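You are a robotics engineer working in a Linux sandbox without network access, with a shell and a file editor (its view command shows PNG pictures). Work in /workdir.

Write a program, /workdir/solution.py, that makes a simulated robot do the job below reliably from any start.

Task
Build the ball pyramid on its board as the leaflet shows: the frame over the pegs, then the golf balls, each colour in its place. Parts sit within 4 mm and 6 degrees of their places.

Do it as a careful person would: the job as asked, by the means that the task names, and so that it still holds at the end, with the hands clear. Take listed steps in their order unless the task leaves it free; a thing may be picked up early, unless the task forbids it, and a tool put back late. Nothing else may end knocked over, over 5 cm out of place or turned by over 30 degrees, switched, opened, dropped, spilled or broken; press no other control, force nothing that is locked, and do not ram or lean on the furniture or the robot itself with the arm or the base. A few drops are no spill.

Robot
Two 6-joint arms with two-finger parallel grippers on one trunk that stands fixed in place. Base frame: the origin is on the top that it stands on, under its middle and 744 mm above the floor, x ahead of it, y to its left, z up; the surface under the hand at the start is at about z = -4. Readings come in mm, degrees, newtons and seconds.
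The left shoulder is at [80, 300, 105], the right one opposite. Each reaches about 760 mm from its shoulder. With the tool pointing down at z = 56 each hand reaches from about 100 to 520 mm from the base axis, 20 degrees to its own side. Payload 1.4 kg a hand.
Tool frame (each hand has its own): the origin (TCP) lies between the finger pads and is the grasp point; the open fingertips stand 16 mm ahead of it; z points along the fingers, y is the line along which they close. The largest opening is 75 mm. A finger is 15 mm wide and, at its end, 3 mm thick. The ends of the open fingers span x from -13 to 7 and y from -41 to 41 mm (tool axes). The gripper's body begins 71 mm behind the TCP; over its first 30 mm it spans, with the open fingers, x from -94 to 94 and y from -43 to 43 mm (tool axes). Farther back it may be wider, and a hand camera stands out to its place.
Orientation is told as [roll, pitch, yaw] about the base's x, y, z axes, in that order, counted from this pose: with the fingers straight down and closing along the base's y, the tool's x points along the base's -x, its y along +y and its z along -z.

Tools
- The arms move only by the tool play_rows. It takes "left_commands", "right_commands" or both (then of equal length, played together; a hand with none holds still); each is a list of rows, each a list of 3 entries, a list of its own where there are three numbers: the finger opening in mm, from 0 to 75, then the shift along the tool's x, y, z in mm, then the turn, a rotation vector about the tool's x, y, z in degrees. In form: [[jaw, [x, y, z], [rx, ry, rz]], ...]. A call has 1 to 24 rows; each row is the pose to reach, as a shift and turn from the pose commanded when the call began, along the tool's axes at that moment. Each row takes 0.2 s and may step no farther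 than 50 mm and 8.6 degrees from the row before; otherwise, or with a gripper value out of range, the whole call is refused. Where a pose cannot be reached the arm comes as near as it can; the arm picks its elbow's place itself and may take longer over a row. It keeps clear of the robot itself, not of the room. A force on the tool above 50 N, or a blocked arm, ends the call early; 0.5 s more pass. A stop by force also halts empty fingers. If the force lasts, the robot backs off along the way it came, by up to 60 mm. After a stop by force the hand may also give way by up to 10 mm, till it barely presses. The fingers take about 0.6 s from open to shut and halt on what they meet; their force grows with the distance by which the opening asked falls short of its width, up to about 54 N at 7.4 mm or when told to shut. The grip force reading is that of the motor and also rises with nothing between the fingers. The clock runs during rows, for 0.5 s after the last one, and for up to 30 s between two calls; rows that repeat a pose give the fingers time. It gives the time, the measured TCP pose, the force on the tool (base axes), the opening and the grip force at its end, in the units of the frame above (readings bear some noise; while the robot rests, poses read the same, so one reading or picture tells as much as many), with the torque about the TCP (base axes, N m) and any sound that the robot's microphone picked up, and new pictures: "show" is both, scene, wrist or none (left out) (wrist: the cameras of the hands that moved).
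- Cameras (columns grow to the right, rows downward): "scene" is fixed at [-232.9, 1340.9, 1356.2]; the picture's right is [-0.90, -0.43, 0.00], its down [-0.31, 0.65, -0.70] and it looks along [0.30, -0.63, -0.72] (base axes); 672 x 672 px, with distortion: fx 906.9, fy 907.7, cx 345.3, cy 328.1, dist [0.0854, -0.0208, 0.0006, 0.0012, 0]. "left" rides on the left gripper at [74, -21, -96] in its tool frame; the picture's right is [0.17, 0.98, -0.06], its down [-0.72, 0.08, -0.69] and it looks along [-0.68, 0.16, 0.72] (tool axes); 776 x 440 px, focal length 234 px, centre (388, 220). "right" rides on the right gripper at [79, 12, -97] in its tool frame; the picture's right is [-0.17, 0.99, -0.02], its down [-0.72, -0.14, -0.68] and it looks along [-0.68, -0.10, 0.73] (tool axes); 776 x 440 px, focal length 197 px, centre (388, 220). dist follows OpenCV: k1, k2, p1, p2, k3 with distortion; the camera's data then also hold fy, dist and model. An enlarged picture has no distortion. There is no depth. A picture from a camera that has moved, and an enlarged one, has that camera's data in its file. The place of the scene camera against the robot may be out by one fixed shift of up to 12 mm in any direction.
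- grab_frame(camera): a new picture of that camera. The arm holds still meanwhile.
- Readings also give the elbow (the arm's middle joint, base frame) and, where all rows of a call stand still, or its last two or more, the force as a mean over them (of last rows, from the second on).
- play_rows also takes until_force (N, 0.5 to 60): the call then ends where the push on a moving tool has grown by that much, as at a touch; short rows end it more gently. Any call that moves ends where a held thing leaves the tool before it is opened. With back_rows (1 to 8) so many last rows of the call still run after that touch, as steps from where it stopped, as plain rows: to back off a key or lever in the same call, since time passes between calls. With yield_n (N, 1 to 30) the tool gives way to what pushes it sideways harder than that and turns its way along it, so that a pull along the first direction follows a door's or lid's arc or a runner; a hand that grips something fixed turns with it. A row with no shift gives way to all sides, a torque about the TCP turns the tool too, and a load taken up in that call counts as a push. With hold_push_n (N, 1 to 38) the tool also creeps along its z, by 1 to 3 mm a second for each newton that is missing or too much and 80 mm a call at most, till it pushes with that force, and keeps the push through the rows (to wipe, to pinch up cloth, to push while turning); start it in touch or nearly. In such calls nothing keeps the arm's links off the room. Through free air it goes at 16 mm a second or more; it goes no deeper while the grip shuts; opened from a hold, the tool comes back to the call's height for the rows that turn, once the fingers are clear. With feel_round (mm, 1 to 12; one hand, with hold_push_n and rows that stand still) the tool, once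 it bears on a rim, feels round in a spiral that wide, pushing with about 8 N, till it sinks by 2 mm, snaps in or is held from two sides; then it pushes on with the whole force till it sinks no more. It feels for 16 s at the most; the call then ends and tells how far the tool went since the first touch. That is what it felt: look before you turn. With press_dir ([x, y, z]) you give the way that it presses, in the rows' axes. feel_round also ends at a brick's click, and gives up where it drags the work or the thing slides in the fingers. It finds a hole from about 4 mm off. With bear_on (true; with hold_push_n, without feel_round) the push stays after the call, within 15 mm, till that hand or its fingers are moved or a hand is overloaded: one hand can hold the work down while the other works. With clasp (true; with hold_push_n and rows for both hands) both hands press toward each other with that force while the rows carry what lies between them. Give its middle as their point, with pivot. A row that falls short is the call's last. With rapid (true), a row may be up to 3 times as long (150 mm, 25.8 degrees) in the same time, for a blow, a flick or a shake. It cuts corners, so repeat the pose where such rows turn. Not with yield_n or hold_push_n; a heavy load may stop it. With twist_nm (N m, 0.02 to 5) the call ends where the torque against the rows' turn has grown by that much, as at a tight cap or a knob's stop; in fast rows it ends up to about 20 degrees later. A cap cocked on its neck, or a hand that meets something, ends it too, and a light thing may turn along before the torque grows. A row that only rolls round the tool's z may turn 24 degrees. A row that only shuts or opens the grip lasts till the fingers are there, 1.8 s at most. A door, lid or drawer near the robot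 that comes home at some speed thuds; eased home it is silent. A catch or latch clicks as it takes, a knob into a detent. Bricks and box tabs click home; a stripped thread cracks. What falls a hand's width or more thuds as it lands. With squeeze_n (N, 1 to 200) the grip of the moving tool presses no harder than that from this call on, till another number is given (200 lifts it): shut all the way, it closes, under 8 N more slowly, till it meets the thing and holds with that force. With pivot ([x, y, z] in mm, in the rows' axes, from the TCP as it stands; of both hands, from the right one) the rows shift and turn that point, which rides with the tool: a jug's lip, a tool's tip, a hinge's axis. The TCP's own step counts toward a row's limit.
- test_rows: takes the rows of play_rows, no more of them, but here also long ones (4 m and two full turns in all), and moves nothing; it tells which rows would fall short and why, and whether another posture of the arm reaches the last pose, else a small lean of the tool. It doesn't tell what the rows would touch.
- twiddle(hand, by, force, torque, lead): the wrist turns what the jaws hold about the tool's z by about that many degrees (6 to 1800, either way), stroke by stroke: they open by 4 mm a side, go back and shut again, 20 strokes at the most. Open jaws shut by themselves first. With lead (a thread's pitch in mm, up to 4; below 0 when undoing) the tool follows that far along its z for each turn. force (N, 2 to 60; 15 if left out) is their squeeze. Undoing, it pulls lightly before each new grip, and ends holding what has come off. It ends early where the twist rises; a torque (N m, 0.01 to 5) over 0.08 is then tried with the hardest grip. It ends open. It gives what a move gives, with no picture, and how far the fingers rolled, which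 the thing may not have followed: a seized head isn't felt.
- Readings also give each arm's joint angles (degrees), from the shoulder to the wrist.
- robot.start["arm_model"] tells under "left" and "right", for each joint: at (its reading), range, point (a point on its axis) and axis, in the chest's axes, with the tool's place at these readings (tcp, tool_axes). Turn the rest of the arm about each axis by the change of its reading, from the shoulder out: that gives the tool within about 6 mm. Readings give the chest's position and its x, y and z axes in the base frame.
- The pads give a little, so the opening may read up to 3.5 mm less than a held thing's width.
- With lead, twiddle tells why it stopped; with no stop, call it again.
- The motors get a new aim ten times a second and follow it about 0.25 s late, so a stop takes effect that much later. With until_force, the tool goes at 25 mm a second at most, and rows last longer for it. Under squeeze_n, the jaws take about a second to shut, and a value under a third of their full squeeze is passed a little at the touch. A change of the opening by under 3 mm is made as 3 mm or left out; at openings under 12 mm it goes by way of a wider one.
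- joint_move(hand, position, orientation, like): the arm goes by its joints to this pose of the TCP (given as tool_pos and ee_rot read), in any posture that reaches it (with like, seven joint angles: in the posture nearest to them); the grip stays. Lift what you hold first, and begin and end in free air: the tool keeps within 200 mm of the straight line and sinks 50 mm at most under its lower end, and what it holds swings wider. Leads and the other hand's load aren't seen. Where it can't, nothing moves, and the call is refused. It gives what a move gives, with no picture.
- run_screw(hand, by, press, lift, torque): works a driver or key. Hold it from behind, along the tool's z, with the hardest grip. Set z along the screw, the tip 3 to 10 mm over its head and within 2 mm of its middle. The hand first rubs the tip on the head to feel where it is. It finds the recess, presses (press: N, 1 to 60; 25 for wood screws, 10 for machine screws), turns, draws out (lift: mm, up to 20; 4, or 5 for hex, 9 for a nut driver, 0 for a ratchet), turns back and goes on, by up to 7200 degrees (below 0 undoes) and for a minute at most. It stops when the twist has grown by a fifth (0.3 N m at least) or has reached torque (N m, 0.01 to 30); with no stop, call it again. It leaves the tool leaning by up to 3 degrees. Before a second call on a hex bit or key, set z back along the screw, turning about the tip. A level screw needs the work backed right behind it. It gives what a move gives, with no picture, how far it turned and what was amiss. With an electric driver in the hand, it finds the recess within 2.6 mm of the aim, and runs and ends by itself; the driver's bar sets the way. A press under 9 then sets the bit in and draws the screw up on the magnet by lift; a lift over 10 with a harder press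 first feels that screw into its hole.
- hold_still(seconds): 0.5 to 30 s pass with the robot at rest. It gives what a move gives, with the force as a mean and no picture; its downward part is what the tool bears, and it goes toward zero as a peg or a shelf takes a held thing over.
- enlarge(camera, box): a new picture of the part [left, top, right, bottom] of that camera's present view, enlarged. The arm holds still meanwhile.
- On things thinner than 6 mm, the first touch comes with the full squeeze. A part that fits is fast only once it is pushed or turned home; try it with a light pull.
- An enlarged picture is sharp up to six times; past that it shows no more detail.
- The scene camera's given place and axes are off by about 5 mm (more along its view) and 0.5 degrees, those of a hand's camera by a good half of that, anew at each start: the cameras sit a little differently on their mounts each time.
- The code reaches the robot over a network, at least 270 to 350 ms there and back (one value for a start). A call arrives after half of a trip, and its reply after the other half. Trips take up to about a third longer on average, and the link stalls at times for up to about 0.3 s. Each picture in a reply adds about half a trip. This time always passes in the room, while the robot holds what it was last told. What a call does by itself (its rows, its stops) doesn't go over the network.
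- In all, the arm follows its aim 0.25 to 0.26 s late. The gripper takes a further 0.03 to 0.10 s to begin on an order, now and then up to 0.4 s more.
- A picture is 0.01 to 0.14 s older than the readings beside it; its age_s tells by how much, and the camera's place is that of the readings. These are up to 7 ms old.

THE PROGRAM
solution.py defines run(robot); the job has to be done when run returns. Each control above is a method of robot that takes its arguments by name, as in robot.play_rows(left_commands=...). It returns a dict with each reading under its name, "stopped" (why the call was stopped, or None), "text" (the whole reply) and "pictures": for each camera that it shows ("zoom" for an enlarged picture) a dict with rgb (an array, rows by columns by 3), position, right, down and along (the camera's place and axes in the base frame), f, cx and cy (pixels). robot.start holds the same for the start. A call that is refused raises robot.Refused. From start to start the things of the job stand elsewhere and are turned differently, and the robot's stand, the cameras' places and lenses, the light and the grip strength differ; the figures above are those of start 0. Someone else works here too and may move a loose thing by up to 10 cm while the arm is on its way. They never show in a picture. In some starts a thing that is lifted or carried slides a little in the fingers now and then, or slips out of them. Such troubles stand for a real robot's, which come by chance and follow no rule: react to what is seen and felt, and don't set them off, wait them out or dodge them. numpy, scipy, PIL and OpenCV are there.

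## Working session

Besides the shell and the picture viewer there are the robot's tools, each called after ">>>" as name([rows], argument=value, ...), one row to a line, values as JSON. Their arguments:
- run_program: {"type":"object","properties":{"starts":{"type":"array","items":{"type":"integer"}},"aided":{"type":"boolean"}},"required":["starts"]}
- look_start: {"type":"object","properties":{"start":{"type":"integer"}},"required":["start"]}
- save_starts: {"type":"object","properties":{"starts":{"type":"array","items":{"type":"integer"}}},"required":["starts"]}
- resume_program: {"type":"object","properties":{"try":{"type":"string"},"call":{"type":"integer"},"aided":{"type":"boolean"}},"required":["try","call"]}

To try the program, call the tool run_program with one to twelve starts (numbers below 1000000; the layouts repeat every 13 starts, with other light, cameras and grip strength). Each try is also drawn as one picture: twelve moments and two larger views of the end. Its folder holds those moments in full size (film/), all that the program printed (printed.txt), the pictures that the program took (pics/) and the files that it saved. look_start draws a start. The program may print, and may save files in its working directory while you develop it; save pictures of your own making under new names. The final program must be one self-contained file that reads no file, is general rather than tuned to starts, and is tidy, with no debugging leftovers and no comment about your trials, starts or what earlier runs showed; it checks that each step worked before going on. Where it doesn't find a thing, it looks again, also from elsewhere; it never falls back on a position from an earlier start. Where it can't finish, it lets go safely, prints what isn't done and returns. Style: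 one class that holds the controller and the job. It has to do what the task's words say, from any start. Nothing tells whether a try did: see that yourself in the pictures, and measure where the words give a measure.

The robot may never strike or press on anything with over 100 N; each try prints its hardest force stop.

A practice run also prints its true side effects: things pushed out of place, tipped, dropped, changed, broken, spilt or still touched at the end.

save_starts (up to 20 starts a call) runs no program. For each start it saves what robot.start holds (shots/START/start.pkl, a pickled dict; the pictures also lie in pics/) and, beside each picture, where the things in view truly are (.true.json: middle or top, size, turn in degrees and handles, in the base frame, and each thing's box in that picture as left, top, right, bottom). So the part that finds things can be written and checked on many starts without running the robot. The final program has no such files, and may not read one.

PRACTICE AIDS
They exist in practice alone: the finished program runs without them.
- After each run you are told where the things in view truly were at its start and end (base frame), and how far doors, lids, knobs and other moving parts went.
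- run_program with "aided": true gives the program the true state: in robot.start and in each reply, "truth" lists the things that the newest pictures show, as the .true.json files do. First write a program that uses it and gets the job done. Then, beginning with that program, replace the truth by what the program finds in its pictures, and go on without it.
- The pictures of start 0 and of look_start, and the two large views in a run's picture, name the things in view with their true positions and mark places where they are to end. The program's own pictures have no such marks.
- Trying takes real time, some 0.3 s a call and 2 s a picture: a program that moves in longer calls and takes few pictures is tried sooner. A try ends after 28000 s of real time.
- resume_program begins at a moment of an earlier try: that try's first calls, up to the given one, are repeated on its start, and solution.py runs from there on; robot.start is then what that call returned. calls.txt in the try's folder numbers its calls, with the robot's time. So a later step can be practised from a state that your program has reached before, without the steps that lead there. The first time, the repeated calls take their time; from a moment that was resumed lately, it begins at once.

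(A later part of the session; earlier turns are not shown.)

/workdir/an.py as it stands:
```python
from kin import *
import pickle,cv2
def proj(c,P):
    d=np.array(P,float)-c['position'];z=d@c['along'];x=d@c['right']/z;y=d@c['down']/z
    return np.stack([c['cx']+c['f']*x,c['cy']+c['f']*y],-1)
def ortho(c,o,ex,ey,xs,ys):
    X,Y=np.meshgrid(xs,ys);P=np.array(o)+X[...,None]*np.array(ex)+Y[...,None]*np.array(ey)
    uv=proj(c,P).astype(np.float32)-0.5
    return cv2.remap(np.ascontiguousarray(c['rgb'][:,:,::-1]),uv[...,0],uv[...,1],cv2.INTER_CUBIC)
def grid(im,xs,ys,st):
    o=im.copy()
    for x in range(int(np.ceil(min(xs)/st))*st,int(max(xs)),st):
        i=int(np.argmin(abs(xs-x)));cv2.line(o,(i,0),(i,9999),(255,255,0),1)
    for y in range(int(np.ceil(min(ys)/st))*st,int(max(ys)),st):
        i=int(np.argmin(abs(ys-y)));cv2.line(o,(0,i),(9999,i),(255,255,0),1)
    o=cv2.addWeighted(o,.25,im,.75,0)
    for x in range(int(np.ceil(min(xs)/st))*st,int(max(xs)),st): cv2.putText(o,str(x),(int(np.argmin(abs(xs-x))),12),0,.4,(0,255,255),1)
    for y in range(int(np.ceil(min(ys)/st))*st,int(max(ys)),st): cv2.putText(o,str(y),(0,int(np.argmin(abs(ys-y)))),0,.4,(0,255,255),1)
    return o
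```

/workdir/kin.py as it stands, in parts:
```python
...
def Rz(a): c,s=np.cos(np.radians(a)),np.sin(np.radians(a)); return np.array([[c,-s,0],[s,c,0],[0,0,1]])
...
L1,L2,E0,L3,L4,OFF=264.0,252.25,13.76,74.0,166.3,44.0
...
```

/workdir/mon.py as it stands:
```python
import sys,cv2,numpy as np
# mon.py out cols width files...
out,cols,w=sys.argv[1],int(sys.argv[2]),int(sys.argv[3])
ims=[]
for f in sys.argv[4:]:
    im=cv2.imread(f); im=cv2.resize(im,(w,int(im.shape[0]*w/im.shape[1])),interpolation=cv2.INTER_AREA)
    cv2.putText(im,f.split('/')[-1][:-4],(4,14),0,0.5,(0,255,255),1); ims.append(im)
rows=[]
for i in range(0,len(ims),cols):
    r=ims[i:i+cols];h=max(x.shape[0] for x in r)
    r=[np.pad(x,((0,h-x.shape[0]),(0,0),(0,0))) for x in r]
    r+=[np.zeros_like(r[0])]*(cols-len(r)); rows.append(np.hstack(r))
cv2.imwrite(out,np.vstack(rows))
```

>>> run_program(starts=[1,2,3,4,5,6,7,8,9,10,11,12], aided=true)

```text
start 1: the program ran to its end; ended at 27 s after 9 calls; force stops 0; side effects: none; picture: runs/008_start1/film.png
truly, at the start (base frame, mm): pyramid board middle [345.0, -126.0, 16.0], turned -85.0 degrees; dark rail middle [109.0, -126.0, 4.0], turned -88.0 degrees; light rail middle [452.0, -319.0, 4.0], turned 173.0 degrees; dark rail middle [286.0, 88.0, 4.0], turned 6.0 degrees; light rail middle [285.0, 37.0, 4.0], turned 179.0 degrees; orange golf ball middle [264.0, 328.0, 17.0], turned -173.0 degrees; white golf ball middle [113.0, -443.0, 17.0], turned -76.0 degrees; orange golf ball middle [378.0, 178.0, 22.0], turned -173.0 degrees; white golf ball middle [269.0, -610.0, 17.0], turned -178.0 degrees; white golf ball middle [103.0, 15.0, 17.0], turned -145.0 degrees; white golf ball middle [633.0, -381.0, 17.0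], turned -92.0 degrees; orange golf ball middle [398.0, 390.0, 17.0], turned -25.0 degrees; white golf ball middle [487.0, -559.0, 17.0], turned 0.0 degrees; orange golf ball middle [514.0, -232.0, 17.0], turned 90.0 degrees; yellow golf ball middle [71.0, 161.0, 17.0], turned 84.0 degrees; yellow golf ball middle [322.0, -280.0, 17.0], turned -84.0 degrees
truly, at the end (base frame, mm): pyramid board middle [345.0, -126.0, 16.0], turned -85.0 degrees; dark rail middle [109.0, -126.0, 4.0], turned -88.0 degrees; light rail middle [452.0, -319.0, 4.0], turned 173.0 degrees; dark rail middle [286.0, 88.0, 4.0], turned 6.0 degrees; orange golf ball middle [264.0, 328.0, 17.0], turned -173.0 degrees; white golf ball middle [113.0, -443.0, 17.0], turned -76.0 degrees; orange golf ball middle [378.0, 178.0, 22.0], turned -173.0 degrees; white golf ball middle [269.0, -610.0, 17.0], turned -178.0 degrees; white golf ball middle [103.0, 15.0, 17.0], turned -145.0 degrees; white golf ball middle [633.0, -381.0, 17.0], turned -92.0 degrees; orange golf ball middle [398.0, 390.0, 17.0], turned -25.0 degrees; white golf ball middle [487.0, -559.0, 17.0], turned 0.0 degrees; orange golf ball middle [514.0, -232.0, 17.0], turned 90.0 degrees; yellow golf ball middle [71.0, 161.0, 17.0], turned 84.0 degrees; yellow golf ball middle [322.0, -280.0, 17.0], turned -84.0 degrees; yellow golf ball middle [350.0, -600.0, 17.0], turned 16.0 degrees

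start 2: the program ran to its end; ended at 27 s after 9 calls; force stops 0; side effects: none; picture: runs/008_start2/film.png
truly, at the start (base frame, mm): pyramid board middle [298.0, 186.0, 12.0], turned -94.0 degrees; dark rail middle [348.0, 336.0, 0.0], turned -9.0 degrees; light rail middle [192.0, 49.0, 0.0], turned -3.0 degrees; dark rail middle [284.0, 441.0, 0.0], turned -4.0 degrees; light rail middle [301.0, -13.0, 0.0], turned -4.0 degrees; orange golf ball middle [473.0, 338.0, 13.0], turned 32.0 degrees; white golf ball middle [134.0, -38.0, 13.0], turned -19.0 degrees; orange golf ball middle [179.0, 376.0, 13.0], turned 8.0 degrees; white golf ball middle [26.0, 153.0, 13.0], turned -29.0 degrees; white golf ball middle [555.0, 582.0, 13.0], turned -3.0 degrees; white golf ball middle [246.0, -262.0, 13.0], turned 145.0 degrees; orange golf ball middle [332.0, 696.0, 13.0], turned 152.0 degrees; white golf ball middle [325.0, -143.0, 18.0], turned -80.0 degrees; orange golf ball middle [420.0, -265.0, 13.0], turned 3.0 degrees; yellow golf ball middle [151.0, 491.0, 13.0], turned 139.0 degrees; yellow golf ball middle [518.0, -105.0, 13.0], turned 57.0 degrees
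truly, at the end (base frame, mm): pyramid board middle [298.0, 186.0, 12.0], turned -94.0 degrees; dark rail middle [348.0, 336.0, 0.0], turned -9.0 degrees; light rail middle [192.0, 49.0, 0.0], turned -3.0 degrees; dark rail middle [284.0, 441.0, 0.0], turned -4.0 degrees; light rail middle [301.0, -13.0, 0.0], turned -4.0 degrees; white golf ball middle [134.0, -38.0, 13.0], turned -19.0 degrees; orange golf ball middle [179.0, 376.0, 13.0], turned 8.0 degrees; white golf ball middle [26.0, 153.0, 13.0], turned -29.0 degrees; white golf ball middle [555.0, 582.0, 13.0], turned -3.0 degrees; white golf ball middle [246.0, -262.0, 13.0], turned 145.0 degrees; orange golf ball middle [332.0, 696.0, 13.0], turned 152.0 degrees; white golf ball middle [325.0, -143.0, 18.0], turned -80.0 degrees; orange golf ball middle [420.0, -265.0, 13.0], turned 3.0 degrees; yellow golf ball middle [151.0, 491.0, 13.0], turned 139.0 degrees; yellow golf ball middle [518.0, -105.0, 13.0], turned 57.0 degrees; yellow golf ball middle [510.0, 432.0, 13.0], turned -83.0 degrees

start 3: the program ran to its end; ended at 27 s after 9 calls; force stops 0; side effects: none; picture: runs/008_start3/film.png
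truly, at the start (base frame, mm): pyramid board middle [280.0, 253.0, 13.0], turned -97.0 degrees; dark rail middle [342.0, 13.0, 1.0], turned -19.0 degrees; light rail middle [232.0, 106.0, 1.0], turned -9.0 degrees; dark rail middle [426.0, 447.0, 1.0], turned -12.0 degrees; light rail middle [390.0, 398.0, 1.0], turned -23.0 degrees; orange golf ball middle [276.0, 726.0, 14.0], turned -1.0 degrees; white golf ball middle [519.0, -100.0, 14.0], turned 137.0 degrees; orange golf ball middle [355.0, 695.0, 14.0], turned -81.0 degrees; white golf ball middle [367.0, -254.0, 14.0], turned 127.0 degrees; white golf ball middle [653.0, 490.0, 14.0], turned -67.0 degrees; white golf ball middle [433.0, 147.0, 14.0], turned 5.0 degrees; orange golf ball middle [555.0, 651.0, 14.0], turned 0.0 degrees; white golf ball middle [465.0, 46.0, 14.0], turned 3.0 degrees; orange golf ball middle [60.0, 79.0, 14.0], turned -107.0 degrees; yellow golf ball middle [520.0, 376.0, 14.0], turned 153.0 degrees; yellow golf ball middle [283.0, -269.0, 14.0], turned 16.0 degrees
truly, at the end (base frame, mm): pyramid board middle [280.0, 253.0, 13.0], turned -97.0 degrees; dark rail middle [342.0, 13.0, 1.0], turned -19.0 degrees; light rail middle [232.0, 106.0, 1.0], turned -9.0 degrees; dark rail middle [426.0, 447.0, 1.0], turned -12.0 degrees; light rail middle [390.0, 398.0, 1.0], turned -23.0 degrees; orange golf ball middle [276.0, 726.0, 14.0], turned -1.0 degrees; white golf ball middle [519.0, -100.0, 14.0], turned 137.0 degrees; orange golf ball middle [355.0, 695.0, 14.0], turned -81.0 degrees; white golf ball middle [367.0, -254.0, 14.0], turned 127.0 degrees; white golf ball middle [653.0, 490.0, 14.0], turned -67.0 degrees; white golf ball middle [433.0, 147.0, 14.0],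 turned 5.0 degrees; orange golf ball middle [555.0, 651.0, 14.0], turned 0.0 degrees; white golf ball middle [465.0, 46.0, 14.0], turned 3.0 degrees; orange golf ball middle [60.0, 79.0, 14.0], turned -107.0 degrees; yellow golf ball middle [520.0, 376.0, 14.0], turned 153.0 degrees; yellow golf ball middle [283.0, -269.0, 14.0], turned 16.0 degrees

start 4: the program ran to its end; ended at 27 s after 9 calls; force stops 0; side effects: none; picture: runs/008_start4/film.png
truly, at the start (base frame, mm): pyramid board middle [294.0, -269.0, 18.0], turned -90.0 degrees; dark rail middle [300.0, -109.0, 5.0], turned -9.0 degrees; light rail middle [408.0, -55.0, 5.0], turned -174.0 degrees; dark rail middle [337.0, -428.0, 5.0], turned 10.0 degrees; light rail middle [356.0, -498.0, 5.0], turned -6.0 degrees; orange golf ball middle [71.0, -142.0, 19.0], turned -130.0 degrees; white golf ball middle [500.0, -498.0, 19.0], turned 127.0 degrees; orange golf ball middle [486.0, -153.0, 19.0], turned -110.0 degrees; white golf ball middle [542.0, -684.0, 19.0], turned -79.0 degrees; white golf ball middle [145.0, 104.0, 19.0], turned -41.0 degrees; white golf ball middle [119.0, -632.0, 19.0], turned -70.0 degrees; orange golf ball middle [559.0, 82.0, 19.0], turned 14.0 degrees; white golf ball middle [477.0, -362.0, 19.0], turned 101.0 degrees; orange golf ball middle [600.0, -579.0, 19.0], turned 131.0 degrees; yellow golf ball middle [213.0, 187.0, 19.0], turned 173.0 degrees; yellow golf ball middle [44.0, -573.0, 19.0], turned 1.0 degrees
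truly, at the end (base frame, mm): pyramid board middle [294.0, -269.0, 18.0], turned -90.0 degrees; dark rail middle [300.0, -109.0, 5.0], turned -9.0 degrees; light rail middle [408.0, -55.0, 5.0], turned -174.0 degrees; dark rail middle [337.0, -428.0, 5.0], turned 10.0 degrees; light rail middle [356.0, -498.0, 5.0], turned -6.0 degrees; orange golf ball middle [71.0, -142.0, 19.0], turned -130.0 degrees; white golf ball middle [500.0, -498.0, 19.0], turned 127.0 degrees; orange golf ball middle [486.0, -153.0, 19.0], turned -110.0 degrees; white golf ball middle [542.0, -684.0, 19.0], turned -79.0 degrees; white golf ball middle [145.0, 104.0, 19.0], turned -41.0 degrees; white golf ball middle [119.0, -632.0, 19.0], turned -70.0 degrees; orange golf ball middle [559.0, 82.0, 19.0], turned 14.0 degrees; white golf ball middle [477.0, -362.0, 19.0], turned 101.0 degrees; orange golf ball middle [600.0, -579.0, 19.0], turned 131.0 degrees; yellow golf ball middle [213.0, 187.0, 19.0], turned 173.0 degrees; yellow golf ball middle [44.0, -573.0, 19.0], turned 1.0 degrees

start 5: the program ran to its end; ended at 27 s after 9 calls; force stops 0; side effects: none; picture: runs/008_start5/film.png
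truly, at the start (base frame, mm): pyramid board middle [257.0, 302.0, 17.0], turned -101.0 degrees; dark rail middle [306.0, 450.0, 4.0], turned -14.0 degrees; light rail middle [300.0, 106.0, 4.0], turned -25.0 degrees; dark rail middle [330.0, 495.0, 4.0], turned -11.0 degrees; light rail middle [253.0, 47.0, 4.0], turned -5.0 degrees; orange golf ball middle [453.0, 712.0, 18.0], turned -127.0 degrees; white golf ball middle [508.0, -65.0, 18.0], turned 8.0 degrees; orange golf ball middle [322.0, 735.0, 18.0], turned 9.0 degrees; white golf ball middle [395.0, -173.0, 18.0], turned 6.0 degrees; white golf ball middle [90.0, 499.0, 18.0], turned 51.0 degrees; white golf ball middle [245.0, -177.0, 18.0], turned -177.0 degrees; orange golf ball middle [529.0, 517.0, 18.0], turned 104.0 degrees; white golf ball middle [95.0, 16.0, 18.0], turned -169.0 degrees; orange golf ball middle [454.0, 283.0, 18.0], turned -34.0 degrees; yellow golf ball middle [242.0, 587.0, 23.0], turned -133.0 degrees; yellow golf ball middle [50.0, -95.0, 18.0], turned 41.0 degrees
truly, at the end (base frame, mm): pyramid board middle [257.0, 302.0, 17.0], turned -101.0 degrees; dark rail middle [306.0, 450.0, 4.0], turned -14.0 degrees; light rail middle [300.0, 106.0, 4.0], turned -25.0 degrees; dark rail middle [330.0, 495.0, 4.0], turned -11.0 degrees; light rail middle [253.0, 47.0, 4.0], turned -5.0 degrees; orange golf ball middle [453.0, 712.0, 18.0], turned -127.0 degrees; white golf ball middle [508.0, -65.0, 18.0], turned 8.0 degrees; orange golf ball middle [322.0, 735.0, 18.0], turned 9.0 degrees; white golf ball middle [395.0, -173.0, 18.0], turned 6.0 degrees; white golf ball middle [90.0, 499.0, 18.0], turned 51.0 degrees; white golf ball middle [245.0, -177.0, 18.0], turned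 -177.0 degrees; orange golf ball middle [529.0, 517.0, 18.0], turned 104.0 degrees; white golf ball middle [95.0, 16.0, 18.0], turned -169.0 degrees; orange golf ball middle [454.0, 283.0, 18.0], turned -34.0 degrees; yellow golf ball middle [242.0, 587.0, 23.0], turned -133.0 degrees; yellow golf ball middle [50.0, -95.0, 18.0], turned 41.0 degrees

start 6: the program ran to its end; ended at 27 s after 9 calls; force stops 0; side effects: none; picture: runs/008_start6/film.png
truly, at the start (base frame, mm): pyramid board middle [303.0, -251.0, 13.0], turned -177.0 degrees; dark rail middle [335.0, -116.0, 2.0], turned 3.0 degrees; light rail middle [428.0, -412.0, 2.0], turned 15.0 degrees; dark rail middle [353.0, -26.0, 2.0], turned 7.0 degrees; light rail middle [293.0, -495.0, 2.0], turned 11.0 degrees; orange golf ball middle [109.0, -156.0, 14.0], turned -120.0 degrees; white golf ball middle [347.0, -554.0, 19.0], turned -54.0 degrees; orange golf ball middle [555.0, 123.0, 14.0], turned -13.0 degrees; white golf ball middle [567.0, -627.0, 14.0], turned -38.0 degrees; white golf ball middle [495.0, -187.0, 14.0], turned -157.0 degrees; white golf ball middle [290.0, -568.0, 19.0], turned 49.0 degrees; orange golf ball middle [106.0, 179.0, 14.0], turned 36.0 degrees; white golf ball middle [155.0, -421.0, 14.0], turned -13.0 degrees; orange golf ball middle [529.0, -473.0, 14.0], turned -137.0 degrees; yellow golf ball middle [162.0, -24.0, 14.0], turned 89.0 degrees; yellow golf ball middle [156.0, -698.0, 14.0], turned 64.0 degrees
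truly, at the end (base frame, mm): pyramid board middle [303.0, -251.0, 13.0], turned -177.0 degrees; dark rail middle [335.0, -116.0, 2.0], turned 3.0 degrees; light rail middle [428.0, -412.0, 2.0], turned 15.0 degrees; dark rail middle [353.0, -26.0, 2.0], turned 7.0 degrees; light rail middle [293.0, -495.0, 2.0], turned 11.0 degrees; orange golf ball middle [109.0, -156.0, 14.0], turned -120.0 degrees; white golf ball middle [347.0, -554.0, 19.0], turned -54.0 degrees; orange golf ball middle [555.0, 123.0, 14.0], turned -13.0 degrees; white golf ball middle [567.0, -627.0, 14.0], turned -38.0 degrees; white golf ball middle [495.0, -187.0, 14.0], turned -157.0 degrees; white golf ball middle [290.0, -568.0, 19.0], turned 49.0 degrees; orange golf ball middle [106.0, 179.0, 14.0], turned 36.0 degrees; white golf ball middle [155.0, -421.0, 14.0], turned -13.0 degrees; orange golf ball middle [529.0, -473.0, 14.0], turned -137.0 degrees; yellow golf ball middle [162.0, -24.0, 14.0], turned 89.0 degrees; yellow golf ball middle [156.0, -698.0, 14.0], turned 64.0 degrees

start 7: the program ran to its end; ended at 27 s after 9 calls; force stops 0; side effects: none; picture: runs/008_start7/film.png
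truly, at the start (base frame, mm): pyramid board middle [255.0, 229.0, 16.0], turned -88.0 degrees; dark rail middle [343.0, 383.0, 3.0], turned -13.0 degrees; light rail middle [270.0, 82.0, 3.0], turned -3.0 degrees; dark rail middle [285.0, 445.0, 3.0], turned -3.0 degrees; light rail middle [260.0, 11.0, 3.0], turned -4.0 degrees; orange golf ball middle [116.0, 429.0, 17.0], turned -5.0 degrees; white golf ball middle [323.0, -300.0, 17.0], turned 134.0 degrees; orange golf ball middle [380.0, 697.0, 17.0], turned 152.0 degrees; white golf ball middle [555.0, -56.0, 17.0], turned -167.0 degrees; white golf ball middle [116.0, 651.0, 17.0], turned -24.0 degrees; white golf ball middle [246.0, -90.0, 22.0], turned -95.0 degrees; orange golf ball middle [207.0, 678.0, 17.0], turned 12.0 degrees; white golf ball middle [99.0, 3.0, 17.0], turned 27.0 degrees; orange golf ball middle [468.0, 13.0, 17.0], turned -38.0 degrees; yellow golf ball middle [573.0, 572.0, 17.0], turned -163.0 degrees; yellow golf ball middle [65.0, -105.0, 17.0], turned 155.0 degrees
truly, at the end (base frame, mm): pyramid board middle [255.0, 229.0, 16.0], turned -88.0 degrees; dark rail middle [343.0, 383.0, 3.0], turned -13.0 degrees; light rail middle [270.0, 82.0, 3.0], turned -3.0 degrees; dark rail middle [285.0, 445.0, 3.0], turned -3.0 degrees; light rail middle [260.0, 11.0, 3.0], turned -4.0 degrees; orange golf ball middle [116.0, 429.0, 17.0], turned -5.0 degrees; white golf ball middle [323.0, -300.0, 17.0], turned 134.0 degrees; orange golf ball middle [380.0, 697.0, 17.0], turned 152.0 degrees; white golf ball middle [116.0, 651.0, 17.0], turned -24.0 degrees; orange golf ball middle [207.0, 678.0, 17.0], turned 12.0 degrees; white golf ball middle [99.0, 3.0, 17.0], turned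 27.0 degrees; yellow golf ball middle [573.0, 572.0, 17.0], turned -163.0 degrees; yellow golf ball middle [65.0, -105.0, 17.0], turned 155.0 degrees; yellow golf ball middle [260.0, 520.0, 22.0], turned -78.0 degrees; pink golf ball middle [474.0, 301.0, 17.0], turned 99.0 degrees; ball holder middle [292.0, 558.0, 1.0], turned -88.0 degrees

start 8: the program ran to its end; ended at 28 s after 9 calls; force stops 0; side effects: none; picture: runs/008_start8/film.png
truly, at the start (base frame, mm): pyramid board middle [282.0, -275.0, 11.0], turned -99.0 degrees; dark rail middle [295.0, -101.0, -2.0], turned -16.0 degrees; light rail middle [184.0, -430.0, -2.0], turned 171.0 degrees; dark rail middle [129.0, 135.0, -2.0], turned 75.0 degrees; light rail middle [314.0, -489.0, -2.0], turned -4.0 degrees; orange golf ball middle [411.0, 162.0, 12.0], turned -8.0 degrees; white golf ball middle [321.0, -569.0, 17.0], turned -171.0 degrees; orange golf ball middle [43.0, -105.0, 12.0], turned 175.0 degrees; white golf ball middle [292.0, -741.0, 12.0], turned 9.0 degrees; white golf ball middle [313.0, 174.0, 12.0], turned 155.0 degrees; white golf ball middle [137.0, -508.0, 12.0], turned 172.0 degrees; orange golf ball middle [306.0, -37.0, 12.0], turned -42.0 degrees; white golf ball middle [518.0, -671.0, 12.0], turned -147.0 degrees; orange golf ball middle [448.0, -320.0, 12.0], turned 11.0 degrees; yellow golf ball middle [477.0, -83.0, 12.0], turned 109.0 degrees; yellow golf ball middle [35.0, -505.0, 12.0], turned -157.0 degrees
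truly, at the end (base frame, mm): pyramid board middle [282.0, -275.0, 11.0], turned -99.0 degrees; dark rail middle [295.0, -101.0, -2.0], turned -16.0 degrees; light rail middle [184.0, -430.0, -2.0], turned 171.0 degrees; dark rail middle [129.0, 135.0, -2.0], turned 75.0 degrees; light rail middle [314.0, -489.0, -2.0], turned -4.0 degrees; orange golf ball middle [411.0, 162.0, 12.0], turned -8.0 degrees; white golf ball middle [321.0, -569.0, 17.0], turned -171.0 degrees; orange golf ball middle [43.0, -105.0, 12.0], turned 175.0 degrees; white golf ball middle [292.0, -741.0, 12.0], turned 9.0 degrees; white golf ball middle [313.0, 174.0, 12.0], turned 155.0 degrees; white golf ball middle [137.0, -508.0, 12.0], turned 172.0 degrees; orange golf ball middle [306.0, -37.0, 12.0], turned -42.0 degrees; white golf ball middle [518.0, -671.0, 12.0], turned -147.0 degrees; orange golf ball middle [448.0, -320.0, 12.0], turned 11.0 degrees; yellow golf ball middle [477.0, -83.0, 12.0], turned 109.0 degrees; yellow golf ball middle [35.0, -505.0, 12.0], turned -157.0 degrees

start 9: the program ran to its end; ended at 28 s after 9 calls; force stops 0; side effects: none; picture: runs/008_start9/film.png
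truly, at the start (base frame, mm): pyramid board middle [236.0, -200.0, 17.0], turned -88.0 degrees; dark rail middle [233.0, -56.0, 4.0], turned -6.0 degrees; light rail middle [248.0, -373.0, 4.0], turned 4.0 degrees; dark rail middle [227.0, -2.0, 4.0], turned -9.0 degrees; light rail middle [290.0, -417.0, 4.0], turned 2.0 degrees; orange golf ball middle [68.0, 138.0, 17.0], turned 50.0 degrees; white golf ball middle [425.0, -266.0, 17.0], turned 153.0 degrees; orange golf ball middle [241.0, 298.0, 17.0], turned -104.0 degrees; white golf ball middle [549.0, -447.0, 17.0], turned -1.0 degrees; white golf ball middle [-1.0, -185.0, 17.0], turned 55.0 degrees; white golf ball middle [100.0, -533.0, 17.0], turned -91.0 degrees; orange golf ball middle [528.0, 142.0, 17.0], turned -125.0 degrees; white golf ball middle [431.0, -399.0, 17.0], turned -80.0 degrees; orange golf ball middle [339.0, -649.0, 17.0], turned -62.0 degrees; yellow golf ball middle [391.0, -4.0, 17.0], turned -51.0 degrees; yellow golf ball middle [209.0, -669.0, 17.0], turned 20.0 degrees
truly, at the end (base frame, mm): pyramid board middle [236.0, -200.0, 17.0], turned -88.0 degrees; dark rail middle [233.0, -56.0, 4.0], turned -6.0 degrees; light rail middle [248.0, -373.0, 4.0], turned 4.0 degrees; dark rail middle [227.0, -2.0, 4.0], turned -9.0 degrees; light rail middle [290.0, -417.0, 4.0], turned 2.0 degrees; orange golf ball middle [68.0, 138.0, 17.0], turned 50.0 degrees; orange golf ball middle [241.0, 298.0, 17.0], turned -104.0 degrees; white golf ball middle [549.0, -447.0, 17.0], turned -1.0 degrees; white golf ball middle [-1.0, -185.0, 17.0], turned 55.0 degrees; white golf ball middle [100.0, -533.0, 17.0], turned -91.0 degrees; orange golf ball middle [528.0, 142.0, 17.0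], turned -125.0 degrees; white golf ball middle [431.0, -399.0, 17.0], turned -80.0 degrees; orange golf ball middle [339.0, -649.0, 17.0], turned -62.0 degrees; yellow golf ball middle [209.0, -669.0, 17.0], turned 20.0 degrees; yellow golf ball middle [102.0, -19.0, 17.0], turned 82.0 degrees; yellow golf ball middle [121.0, -443.0, 17.0], turned -53.0 degrees

start 10: the program ran to its end; ended at 27 s after 9 calls; force stops 0; side effects: none; picture: runs/008_start10/film.png
truly, at the start (base frame, mm): pyramid board middle [275.0, 206.0, 17.0], turned -83.0 degrees; dark rail middle [326.0, 44.0, 5.0], turned -23.0 degrees; light rail middle [273.0, 357.0, 5.0], turned -8.0 degrees; dark rail middle [281.0, 402.0, 5.0], turned -10.0 degrees; light rail middle [313.0, -35.0, 5.0], turned -11.0 degrees; orange golf ball middle [330.0, 653.0, 18.0], turned 153.0 degrees; white golf ball middle [92.0, -11.0, 18.0], turned -139.0 degrees; orange golf ball middle [470.0, 384.0, 18.0], turned 156.0 degrees; white golf ball middle [494.0, -263.0, 18.0], turned 97.0 degrees; white golf ball middle [485.0, 265.0, 18.0], turned -157.0 degrees; white golf ball middle [527.0, -68.0, 18.0], turned -9.0 degrees; orange golf ball middle [511.0, 655.0, 18.0], turned 149.0 degrees; white golf ball middle [543.0, -133.0, 18.0], turned -76.0 degrees; orange golf ball middle [296.0, -246.0, 18.0], turned -161.0 degrees; yellow golf ball middle [165.0, 451.0, 18.0], turned 123.0 degrees; yellow golf ball middle [39.0, -126.0, 18.0], turned 15.0 degrees
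truly, at the end (base frame, mm): pyramid board middle [275.0, 206.0, 17.0], turned -83.0 degrees; dark rail middle [326.0, 44.0, 5.0], turned -23.0 degrees; light rail middle [273.0, 357.0, 5.0], turned -8.0 degrees; dark rail middle [281.0, 402.0, 5.0], turned -10.0 degrees; light rail middle [313.0, -35.0, 5.0], turned -11.0 degrees; orange golf ball middle [330.0, 653.0, 18.0], turned 153.0 degrees; white golf ball middle [92.0, -11.0, 18.0], turned -139.0 degrees; orange golf ball middle [470.0, 384.0, 18.0], turned 156.0 degrees; white golf ball middle [494.0, -263.0, 18.0], turned 97.0 degrees; white golf ball middle [485.0, 265.0, 18.0], turned -157.0 degrees; white golf ball middle [527.0, -68.0, 18.0], turned -9.0 degrees; orange golf ball middle [511.0, 655.0, 18.0], turned 149.0 degrees; white golf ball middle [543.0, -133.0, 18.0], turned -76.0 degrees; orange golf ball middle [296.0, -246.0, 18.0], turned -161.0 degrees; yellow golf ball middle [165.0, 451.0, 18.0], turned 123.0 degrees; yellow golf ball middle [39.0, -126.0, 18.0], turned 15.0 degrees

start 11: the program ran to its end; ended at 27 s after 9 calls; force stops 0; side effects: none; picture: runs/008_start11/film.png
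truly, at the start (base frame, mm): pyramid board middle [342.0, -273.0, 16.0], turned -90.0 degrees; dark rail middle [327.0, -95.0, 4.0], turned 12.0 degrees; light rail middle [367.0, -419.0, 4.0], turned 9.0 degrees; dark rail middle [323.0, -21.0, 4.0], turned 7.0 degrees; light rail middle [361.0, -463.0, 4.0], turned 7.0 degrees; orange golf ball middle [254.0, 252.0, 16.0], turned 49.0 degrees; white golf ball middle [512.0, -241.0, 16.0], turned 115.0 degrees; orange golf ball middle [266.0, 186.0, 16.0], turned -90.0 degrees; white golf ball middle [178.0, -89.0, 16.0], turned -169.0 degrees; white golf ball middle [98.0, -447.0, 16.0], turned 66.0 degrees; orange golf ball middle [501.0, -16.0, 16.0], turned -173.0 degrees; white golf ball middle [329.0, -613.0, 21.0], turned -98.0 degrees; orange golf ball middle [528.0, -349.0, 16.0], turned 149.0 degrees; yellow golf ball middle [609.0, 56.0, 16.0], turned 12.0 degrees; yellow golf ball middle [654.0, -633.0, 16.0], turned -119.0 degrees; yellow golf ball middle [397.0, 207.0, 16.0], turned -78.0 degrees
truly, at the end (base frame, mm): pyramid board middle [342.0, -273.0, 16.0], turned -90.0 degrees; dark rail middle [327.0, -95.0, 4.0], turned 12.0 degrees; light rail middle [367.0, -419.0, 4.0], turned 9.0 degrees; dark rail middle [323.0, -21.0, 4.0], turned 7.0 degrees; light rail middle [361.0, -463.0, 4.0], turned 7.0 degrees; white golf ball middle [512.0, -241.0, 16.0], turned 115.0 degrees; orange golf ball middle [266.0, 186.0, 16.0], turned -90.0 degrees; white golf ball middle [162.0, -453.0, 16.0], turned 94.0 degrees; white golf ball middle [178.0, -89.0, 16.0], turned -169.0 degrees; white golf ball middle [98.0, -447.0, 16.0], turned 66.0 degrees; orange golf ball middle [501.0, -16.0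, 16.0], turned -173.0 degrees; white golf ball middle [329.0, -613.0, 21.0], turned -98.0 degrees; orange golf ball middle [528.0, -349.0, 16.0], turned 149.0 degrees; yellow golf ball middle [609.0, 56.0, 16.0], turned 12.0 degrees; yellow golf ball middle [654.0, -633.0, 16.0], turned -119.0 degrees; yellow golf ball middle [510.0, -429.0, 16.0], turned -165.0 degrees

start 12: the program ran to its end; ended at 27 s after 9 calls; force stops 0; side effects: none; picture: runs/008_start12/film.png
truly, at the start (base frame, mm): pyramid board middle [263.0, 290.0, 14.0], turned -82.0 degrees; dark rail middle [241.0, 449.0, 2.0], turned -5.0 degrees; light rail middle [228.0, 100.0, 2.0], turned 175.0 degrees; dark rail middle [283.0, 485.0, 2.0], turned -7.0 degrees; light rail middle [249.0, 30.0, 2.0], turned 7.0 degrees; orange golf ball middle [94.0, 429.0, 15.0], turned -20.0 degrees; white golf ball middle [317.0, -34.0, 20.0], turned -3.0 degrees; orange golf ball middle [27.0, 705.0, 15.0], turned 171.0 degrees; white golf ball middle [441.0, 158.0, 15.0], turned -163.0 degrees; white golf ball middle [436.0, 440.0, 15.0], turned -14.0 degrees; white golf ball middle [146.0, -123.0, 15.0], turned 13.0 degrees; orange golf ball middle [556.0, 573.0, 15.0], turned 94.0 degrees; white golf ball middle [476.0, -195.0, 15.0], turned -157.0 degrees; orange golf ball middle [464.0, 74.0, 15.0], turned -130.0 degrees; yellow golf ball middle [468.0, 530.0, 15.0], turned -68.0 degrees; yellow golf ball middle [314.0, -222.0, 15.0], turned 145.0 degrees
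truly, at the end (base frame, mm): pyramid board middle [263.0, 290.0, 14.0], turned -82.0 degrees; dark rail middle [241.0, 449.0, 2.0], turned -5.0 degrees; light rail middle [228.0, 100.0, 2.0], turned 175.0 degrees; dark rail middle [283.0, 485.0, 2.0], turned -7.0 degrees; orange golf ball middle [94.0, 429.0, 15.0], turned -20.0 degrees; white golf ball middle [317.0, -34.0, 20.0], turned -3.0 degrees; orange golf ball middle [27.0, 705.0, 15.0], turned 171.0 degrees; white golf ball middle [436.0, 440.0, 15.0], turned -14.0 degrees; white golf ball middle [146.0, -123.0, 15.0], turned 13.0 degrees; orange golf ball middle [556.0, 573.0, 15.0], turned 94.0 degrees; white golf ball middle [476.0, -195.0, 15.0], turned -157.0 degrees; yellow golf ball middle [468.0, 530.0, 15.0], turned -68.0 degrees; yellow golf ball middle [314.0, -222.0, 15.0], turned 145.0 degrees; yellow golf ball middle [67.0, 540.0, 15.0], turned 124.0 degrees; yellow golf ball middle [516.0, -75.0, 15.0], turned 58.0 degrees; pink golf ball middle [160.0, 747.0, 15.0], turned -139.0 degrees
```

```bash
cd /workdir; ls runs; python3 mon.py v/a.png 3 520 $(for d in $(ls -d runs/* | tail -12); do ls $d/pics/*_left.png | sed -n 2p; ls $d/pics/*_right.png | sed -n 2p; done | head -18)
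```

```text
002_start4
003_start4
004_start4
005_start4
006_start4
007_start0
008_start1
008_start10
008_start11
008_start12
008_start2
008_start3
008_start4
008_start5
008_start6
008_start7
008_start8
008_start9
```

View /workdir/v/a.png

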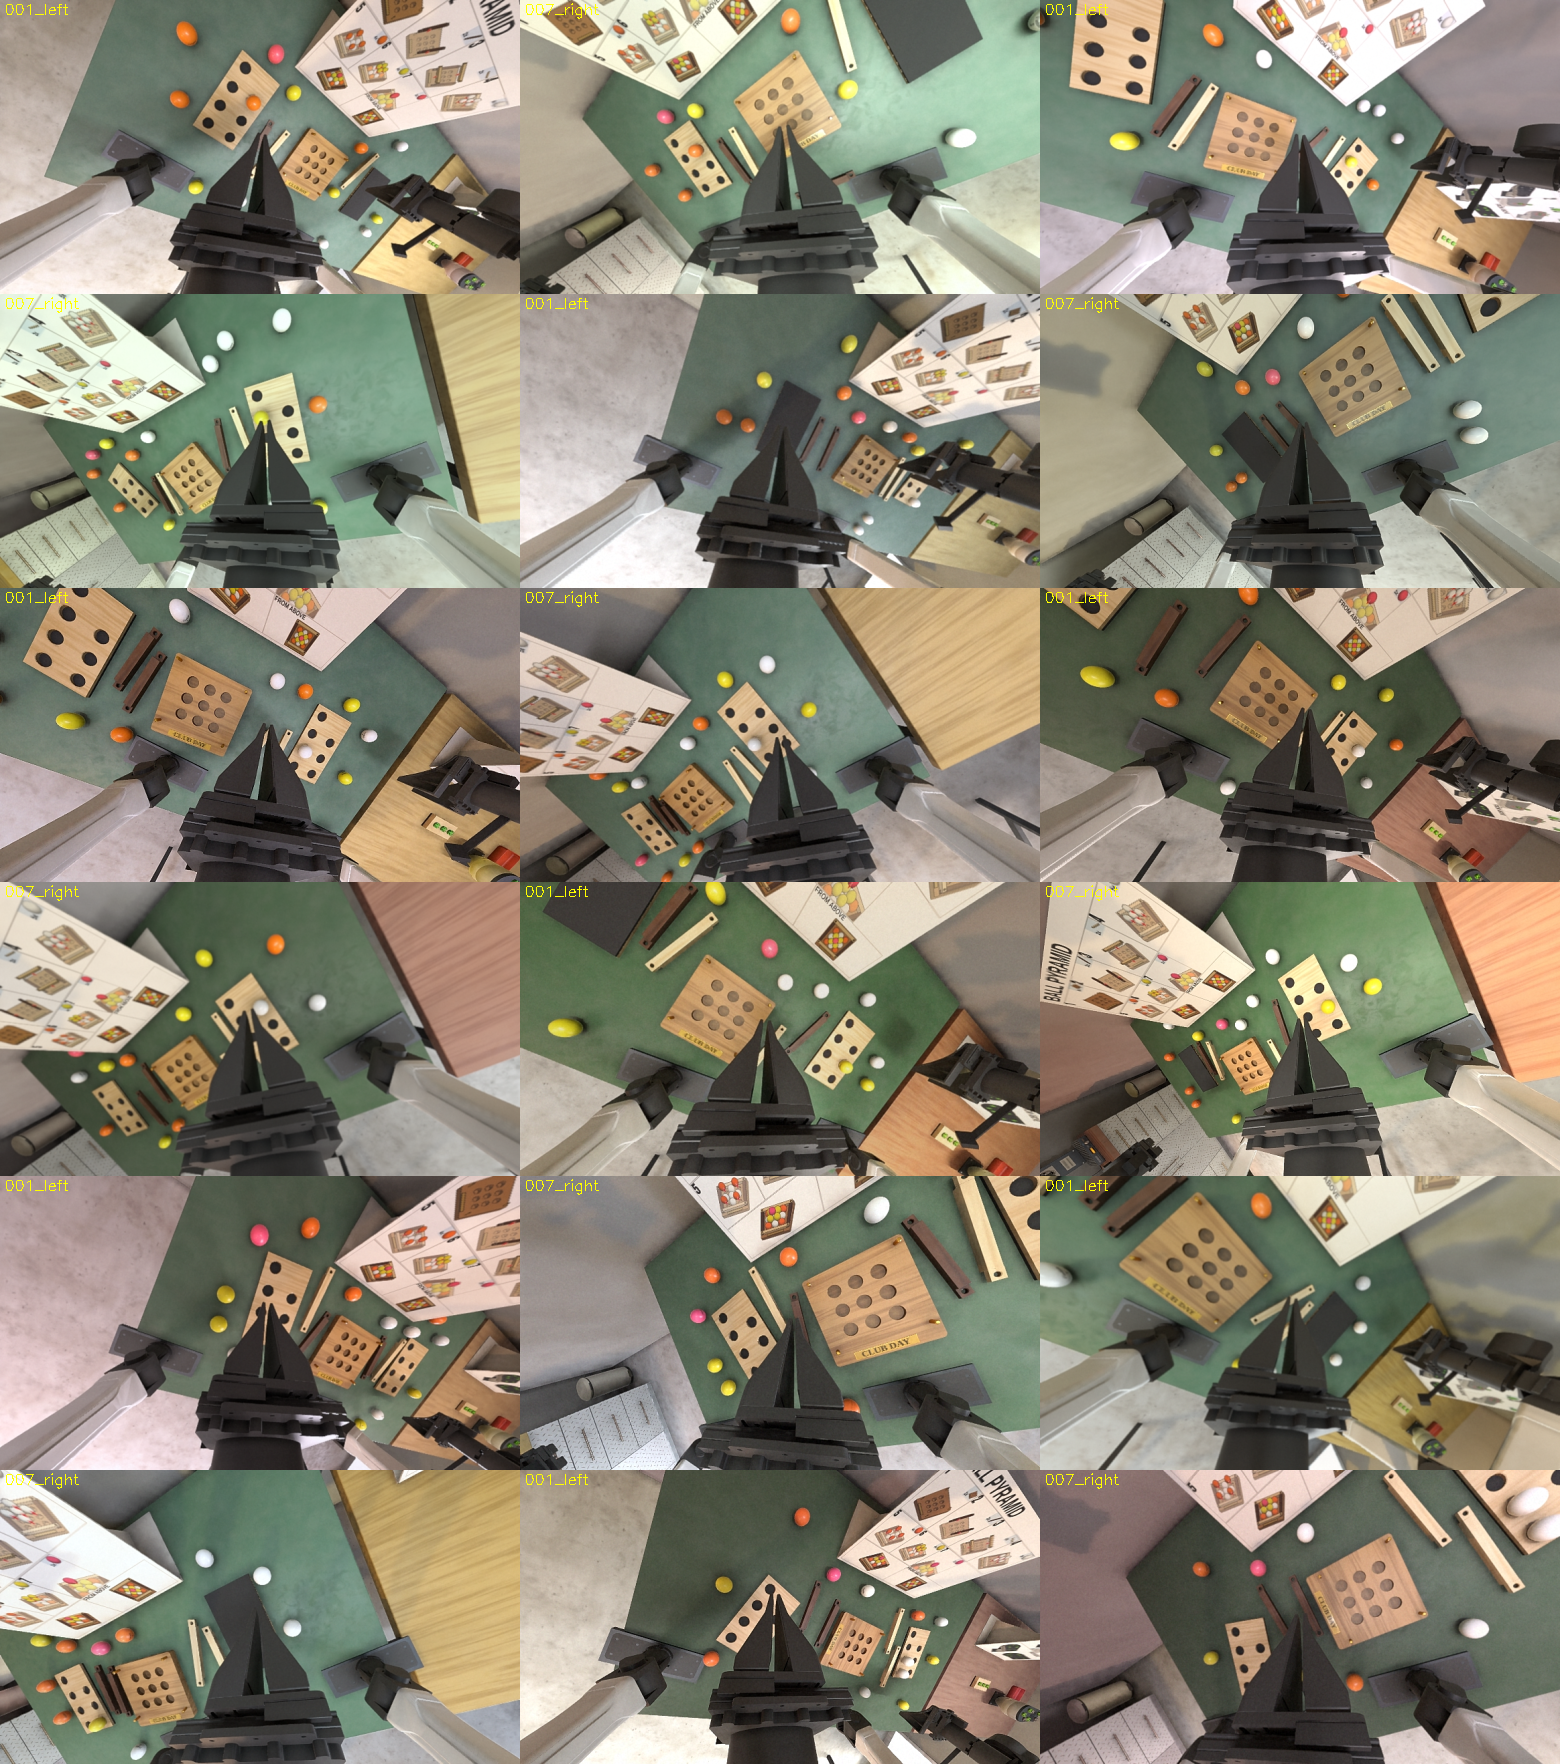

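```bash
cd /workdir
python3 - <<'E'
from an import *
import glob,json
seen=set()
for f in sorted(glob.glob('runs/00[678]*/log.pkl')):
    for h,r,c in pickle.load(open(f,'rb')):
        for t in (r or {}).get('truth',[]):
            k=(f[5:16],t['name'],tuple(t['centre']))
            if 'golf ball' not in t['name'] and 'rail' not in t['name'] and 'board' not in t['name'] and k not in seen:
                seen.add(k)
                if 'spike' not in t['name'] and ('holder' not in t['name'] or len(seen)<4): print(k,t['size'],t['yaw'],t['foot_top_z'])
# mast from scene pictures
def ray(i,u,v):
    c=pickle.load(open(f'shots/{i}/start.pkl','rb'))['pictures']['scene']
    x=cv2.undistortPoints(np.array([[[u,v]]],float),np.array([[c['f'],0,c['cx']],[0,c['f'],c['cy']],[0,0,1]]),np.array(c.get('dist',np.zeros(5))))[0,0]
    d=c['along']+x[0]*c['right']+x[1]*c['down'];return c['position'],d/np.linalg.norm(d)
def tri(rs):
    A=sum(np.eye(3)-np.outer(d,d) for o,d in rs);b=sum((np.eye(3)-np.outer(d,d))@o for o,d in rs);return np.linalg.solve(A,b).round()
print('mast knee',tri([ray(1,1254-672,297),ray(15,862-672,945-672),ray(11,1210-672,985-672),ray(4,610,290)]),'foot',tri([ray(1,1128-672,443),ray(15,962-672,1108-672),ray(4,380,545)]),'head',tri([ray(1,1232-672,222),ray(15,892-672,858-672),ray(11,1150-672,800-672)]))
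def onz(r,z): return (r[0]+r[1]*(z-r[0][2])/r[1][2]).round()
print('leaflet L2',[tri([ray(2,a[0],a[1]-672),ray(15,b[0]-672,b[1]-672)]) for a,b in (((106,906),(1076,819)),((259,819),(1217,894)))],onz(ray(2,181,1022-672),-7),onz(ray(15,1160-672,1017-672),-7))
for i,z,P in((4,-4,[(171,366),(350,268),(293,115),(80,189)]),(5,-4,[(1012-672,162),(1179-672,331),(1310-672,162)]),(8,-10,[(191,360),(316,239),(250,111),(86,219)]),(6,-6,[(168,1019-672),(286,923-672),(229,807-672),(75,882-672)]),(3,-7,[(857-672,944-672),(1048-672,872-672),(1026-672,729-672),(795-672,809-672)])):
    a,b=onz(ray(i,*P[0]),z),onz(ray(i,*P[1]),z);e=(b-a)/np.linalg.norm(b-a);o,d=ray(i,*P[2]);t=o+d*((b-o)@e)/(d@e)
    print(i,a,b,np.linalg.norm(b-a).round(),(t-b).round())
L=pickle.load(open('runs/006_start4/log.pkl','rb'))
ims=[]
for n,o,yaw in(('009',[300,-109,4.6],-9),('008',[408,-55,13.2],6)):
    c=json.load(open(f'runs/002_start4/pics/{n}_zoom.json'));c={k:np.array(v) for k,v in c.items()};c['rgb']=cv2.imread(f'runs/002_start4/pics/{n}_zoom.png')[:,:,::-1]
    C=c['position'];Bs=np.array([294+31.6,-269-12.8,18]);B=np.array([294+11.85,-269,17.5]);c['position']=B+(C-Bs)*1.077/1.113
    xs=np.arange(-110,110,.15);ys=np.arange(-25,25,.15);R=Rz(yaw)*1.077
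    ims.append(grid((255*(ortho(c,o,R[:,0],-R[:,1],xs,ys)/255)**.7).astype(np.uint8),xs,ys,10))
cv2.imwrite('v/a.png',np.vstack(ims))
E
```

```text
mast knee [-153.   -9.  541.] foot [ 11. -10.  90.] head [-87.  -8. 649.]
leaflet L2 [array([699., 365., 224.]), array([681., -36., 228.])] [537. 378.  -7.] [537. -43.  -7.]
4 [570. -55.  -4.] [ 577. -522.   -4.] 467.0 [168.   3. 294.]
5 [515. 482.  -4.] [493.  33.  -4.] 450.0 [167.  -8. 268.]
8 [528. -88. -10.] [ 505. -508.  -10.] 421.0 [150.  -8. 265.]
6 [529. -54.  -6.] [ 593. -444.   -6.] 395.0 [133.  22. 250.]
3 [594. 420.  -7.] [540. -23.  -7.] 446.0 [139. -17. 308.]
```

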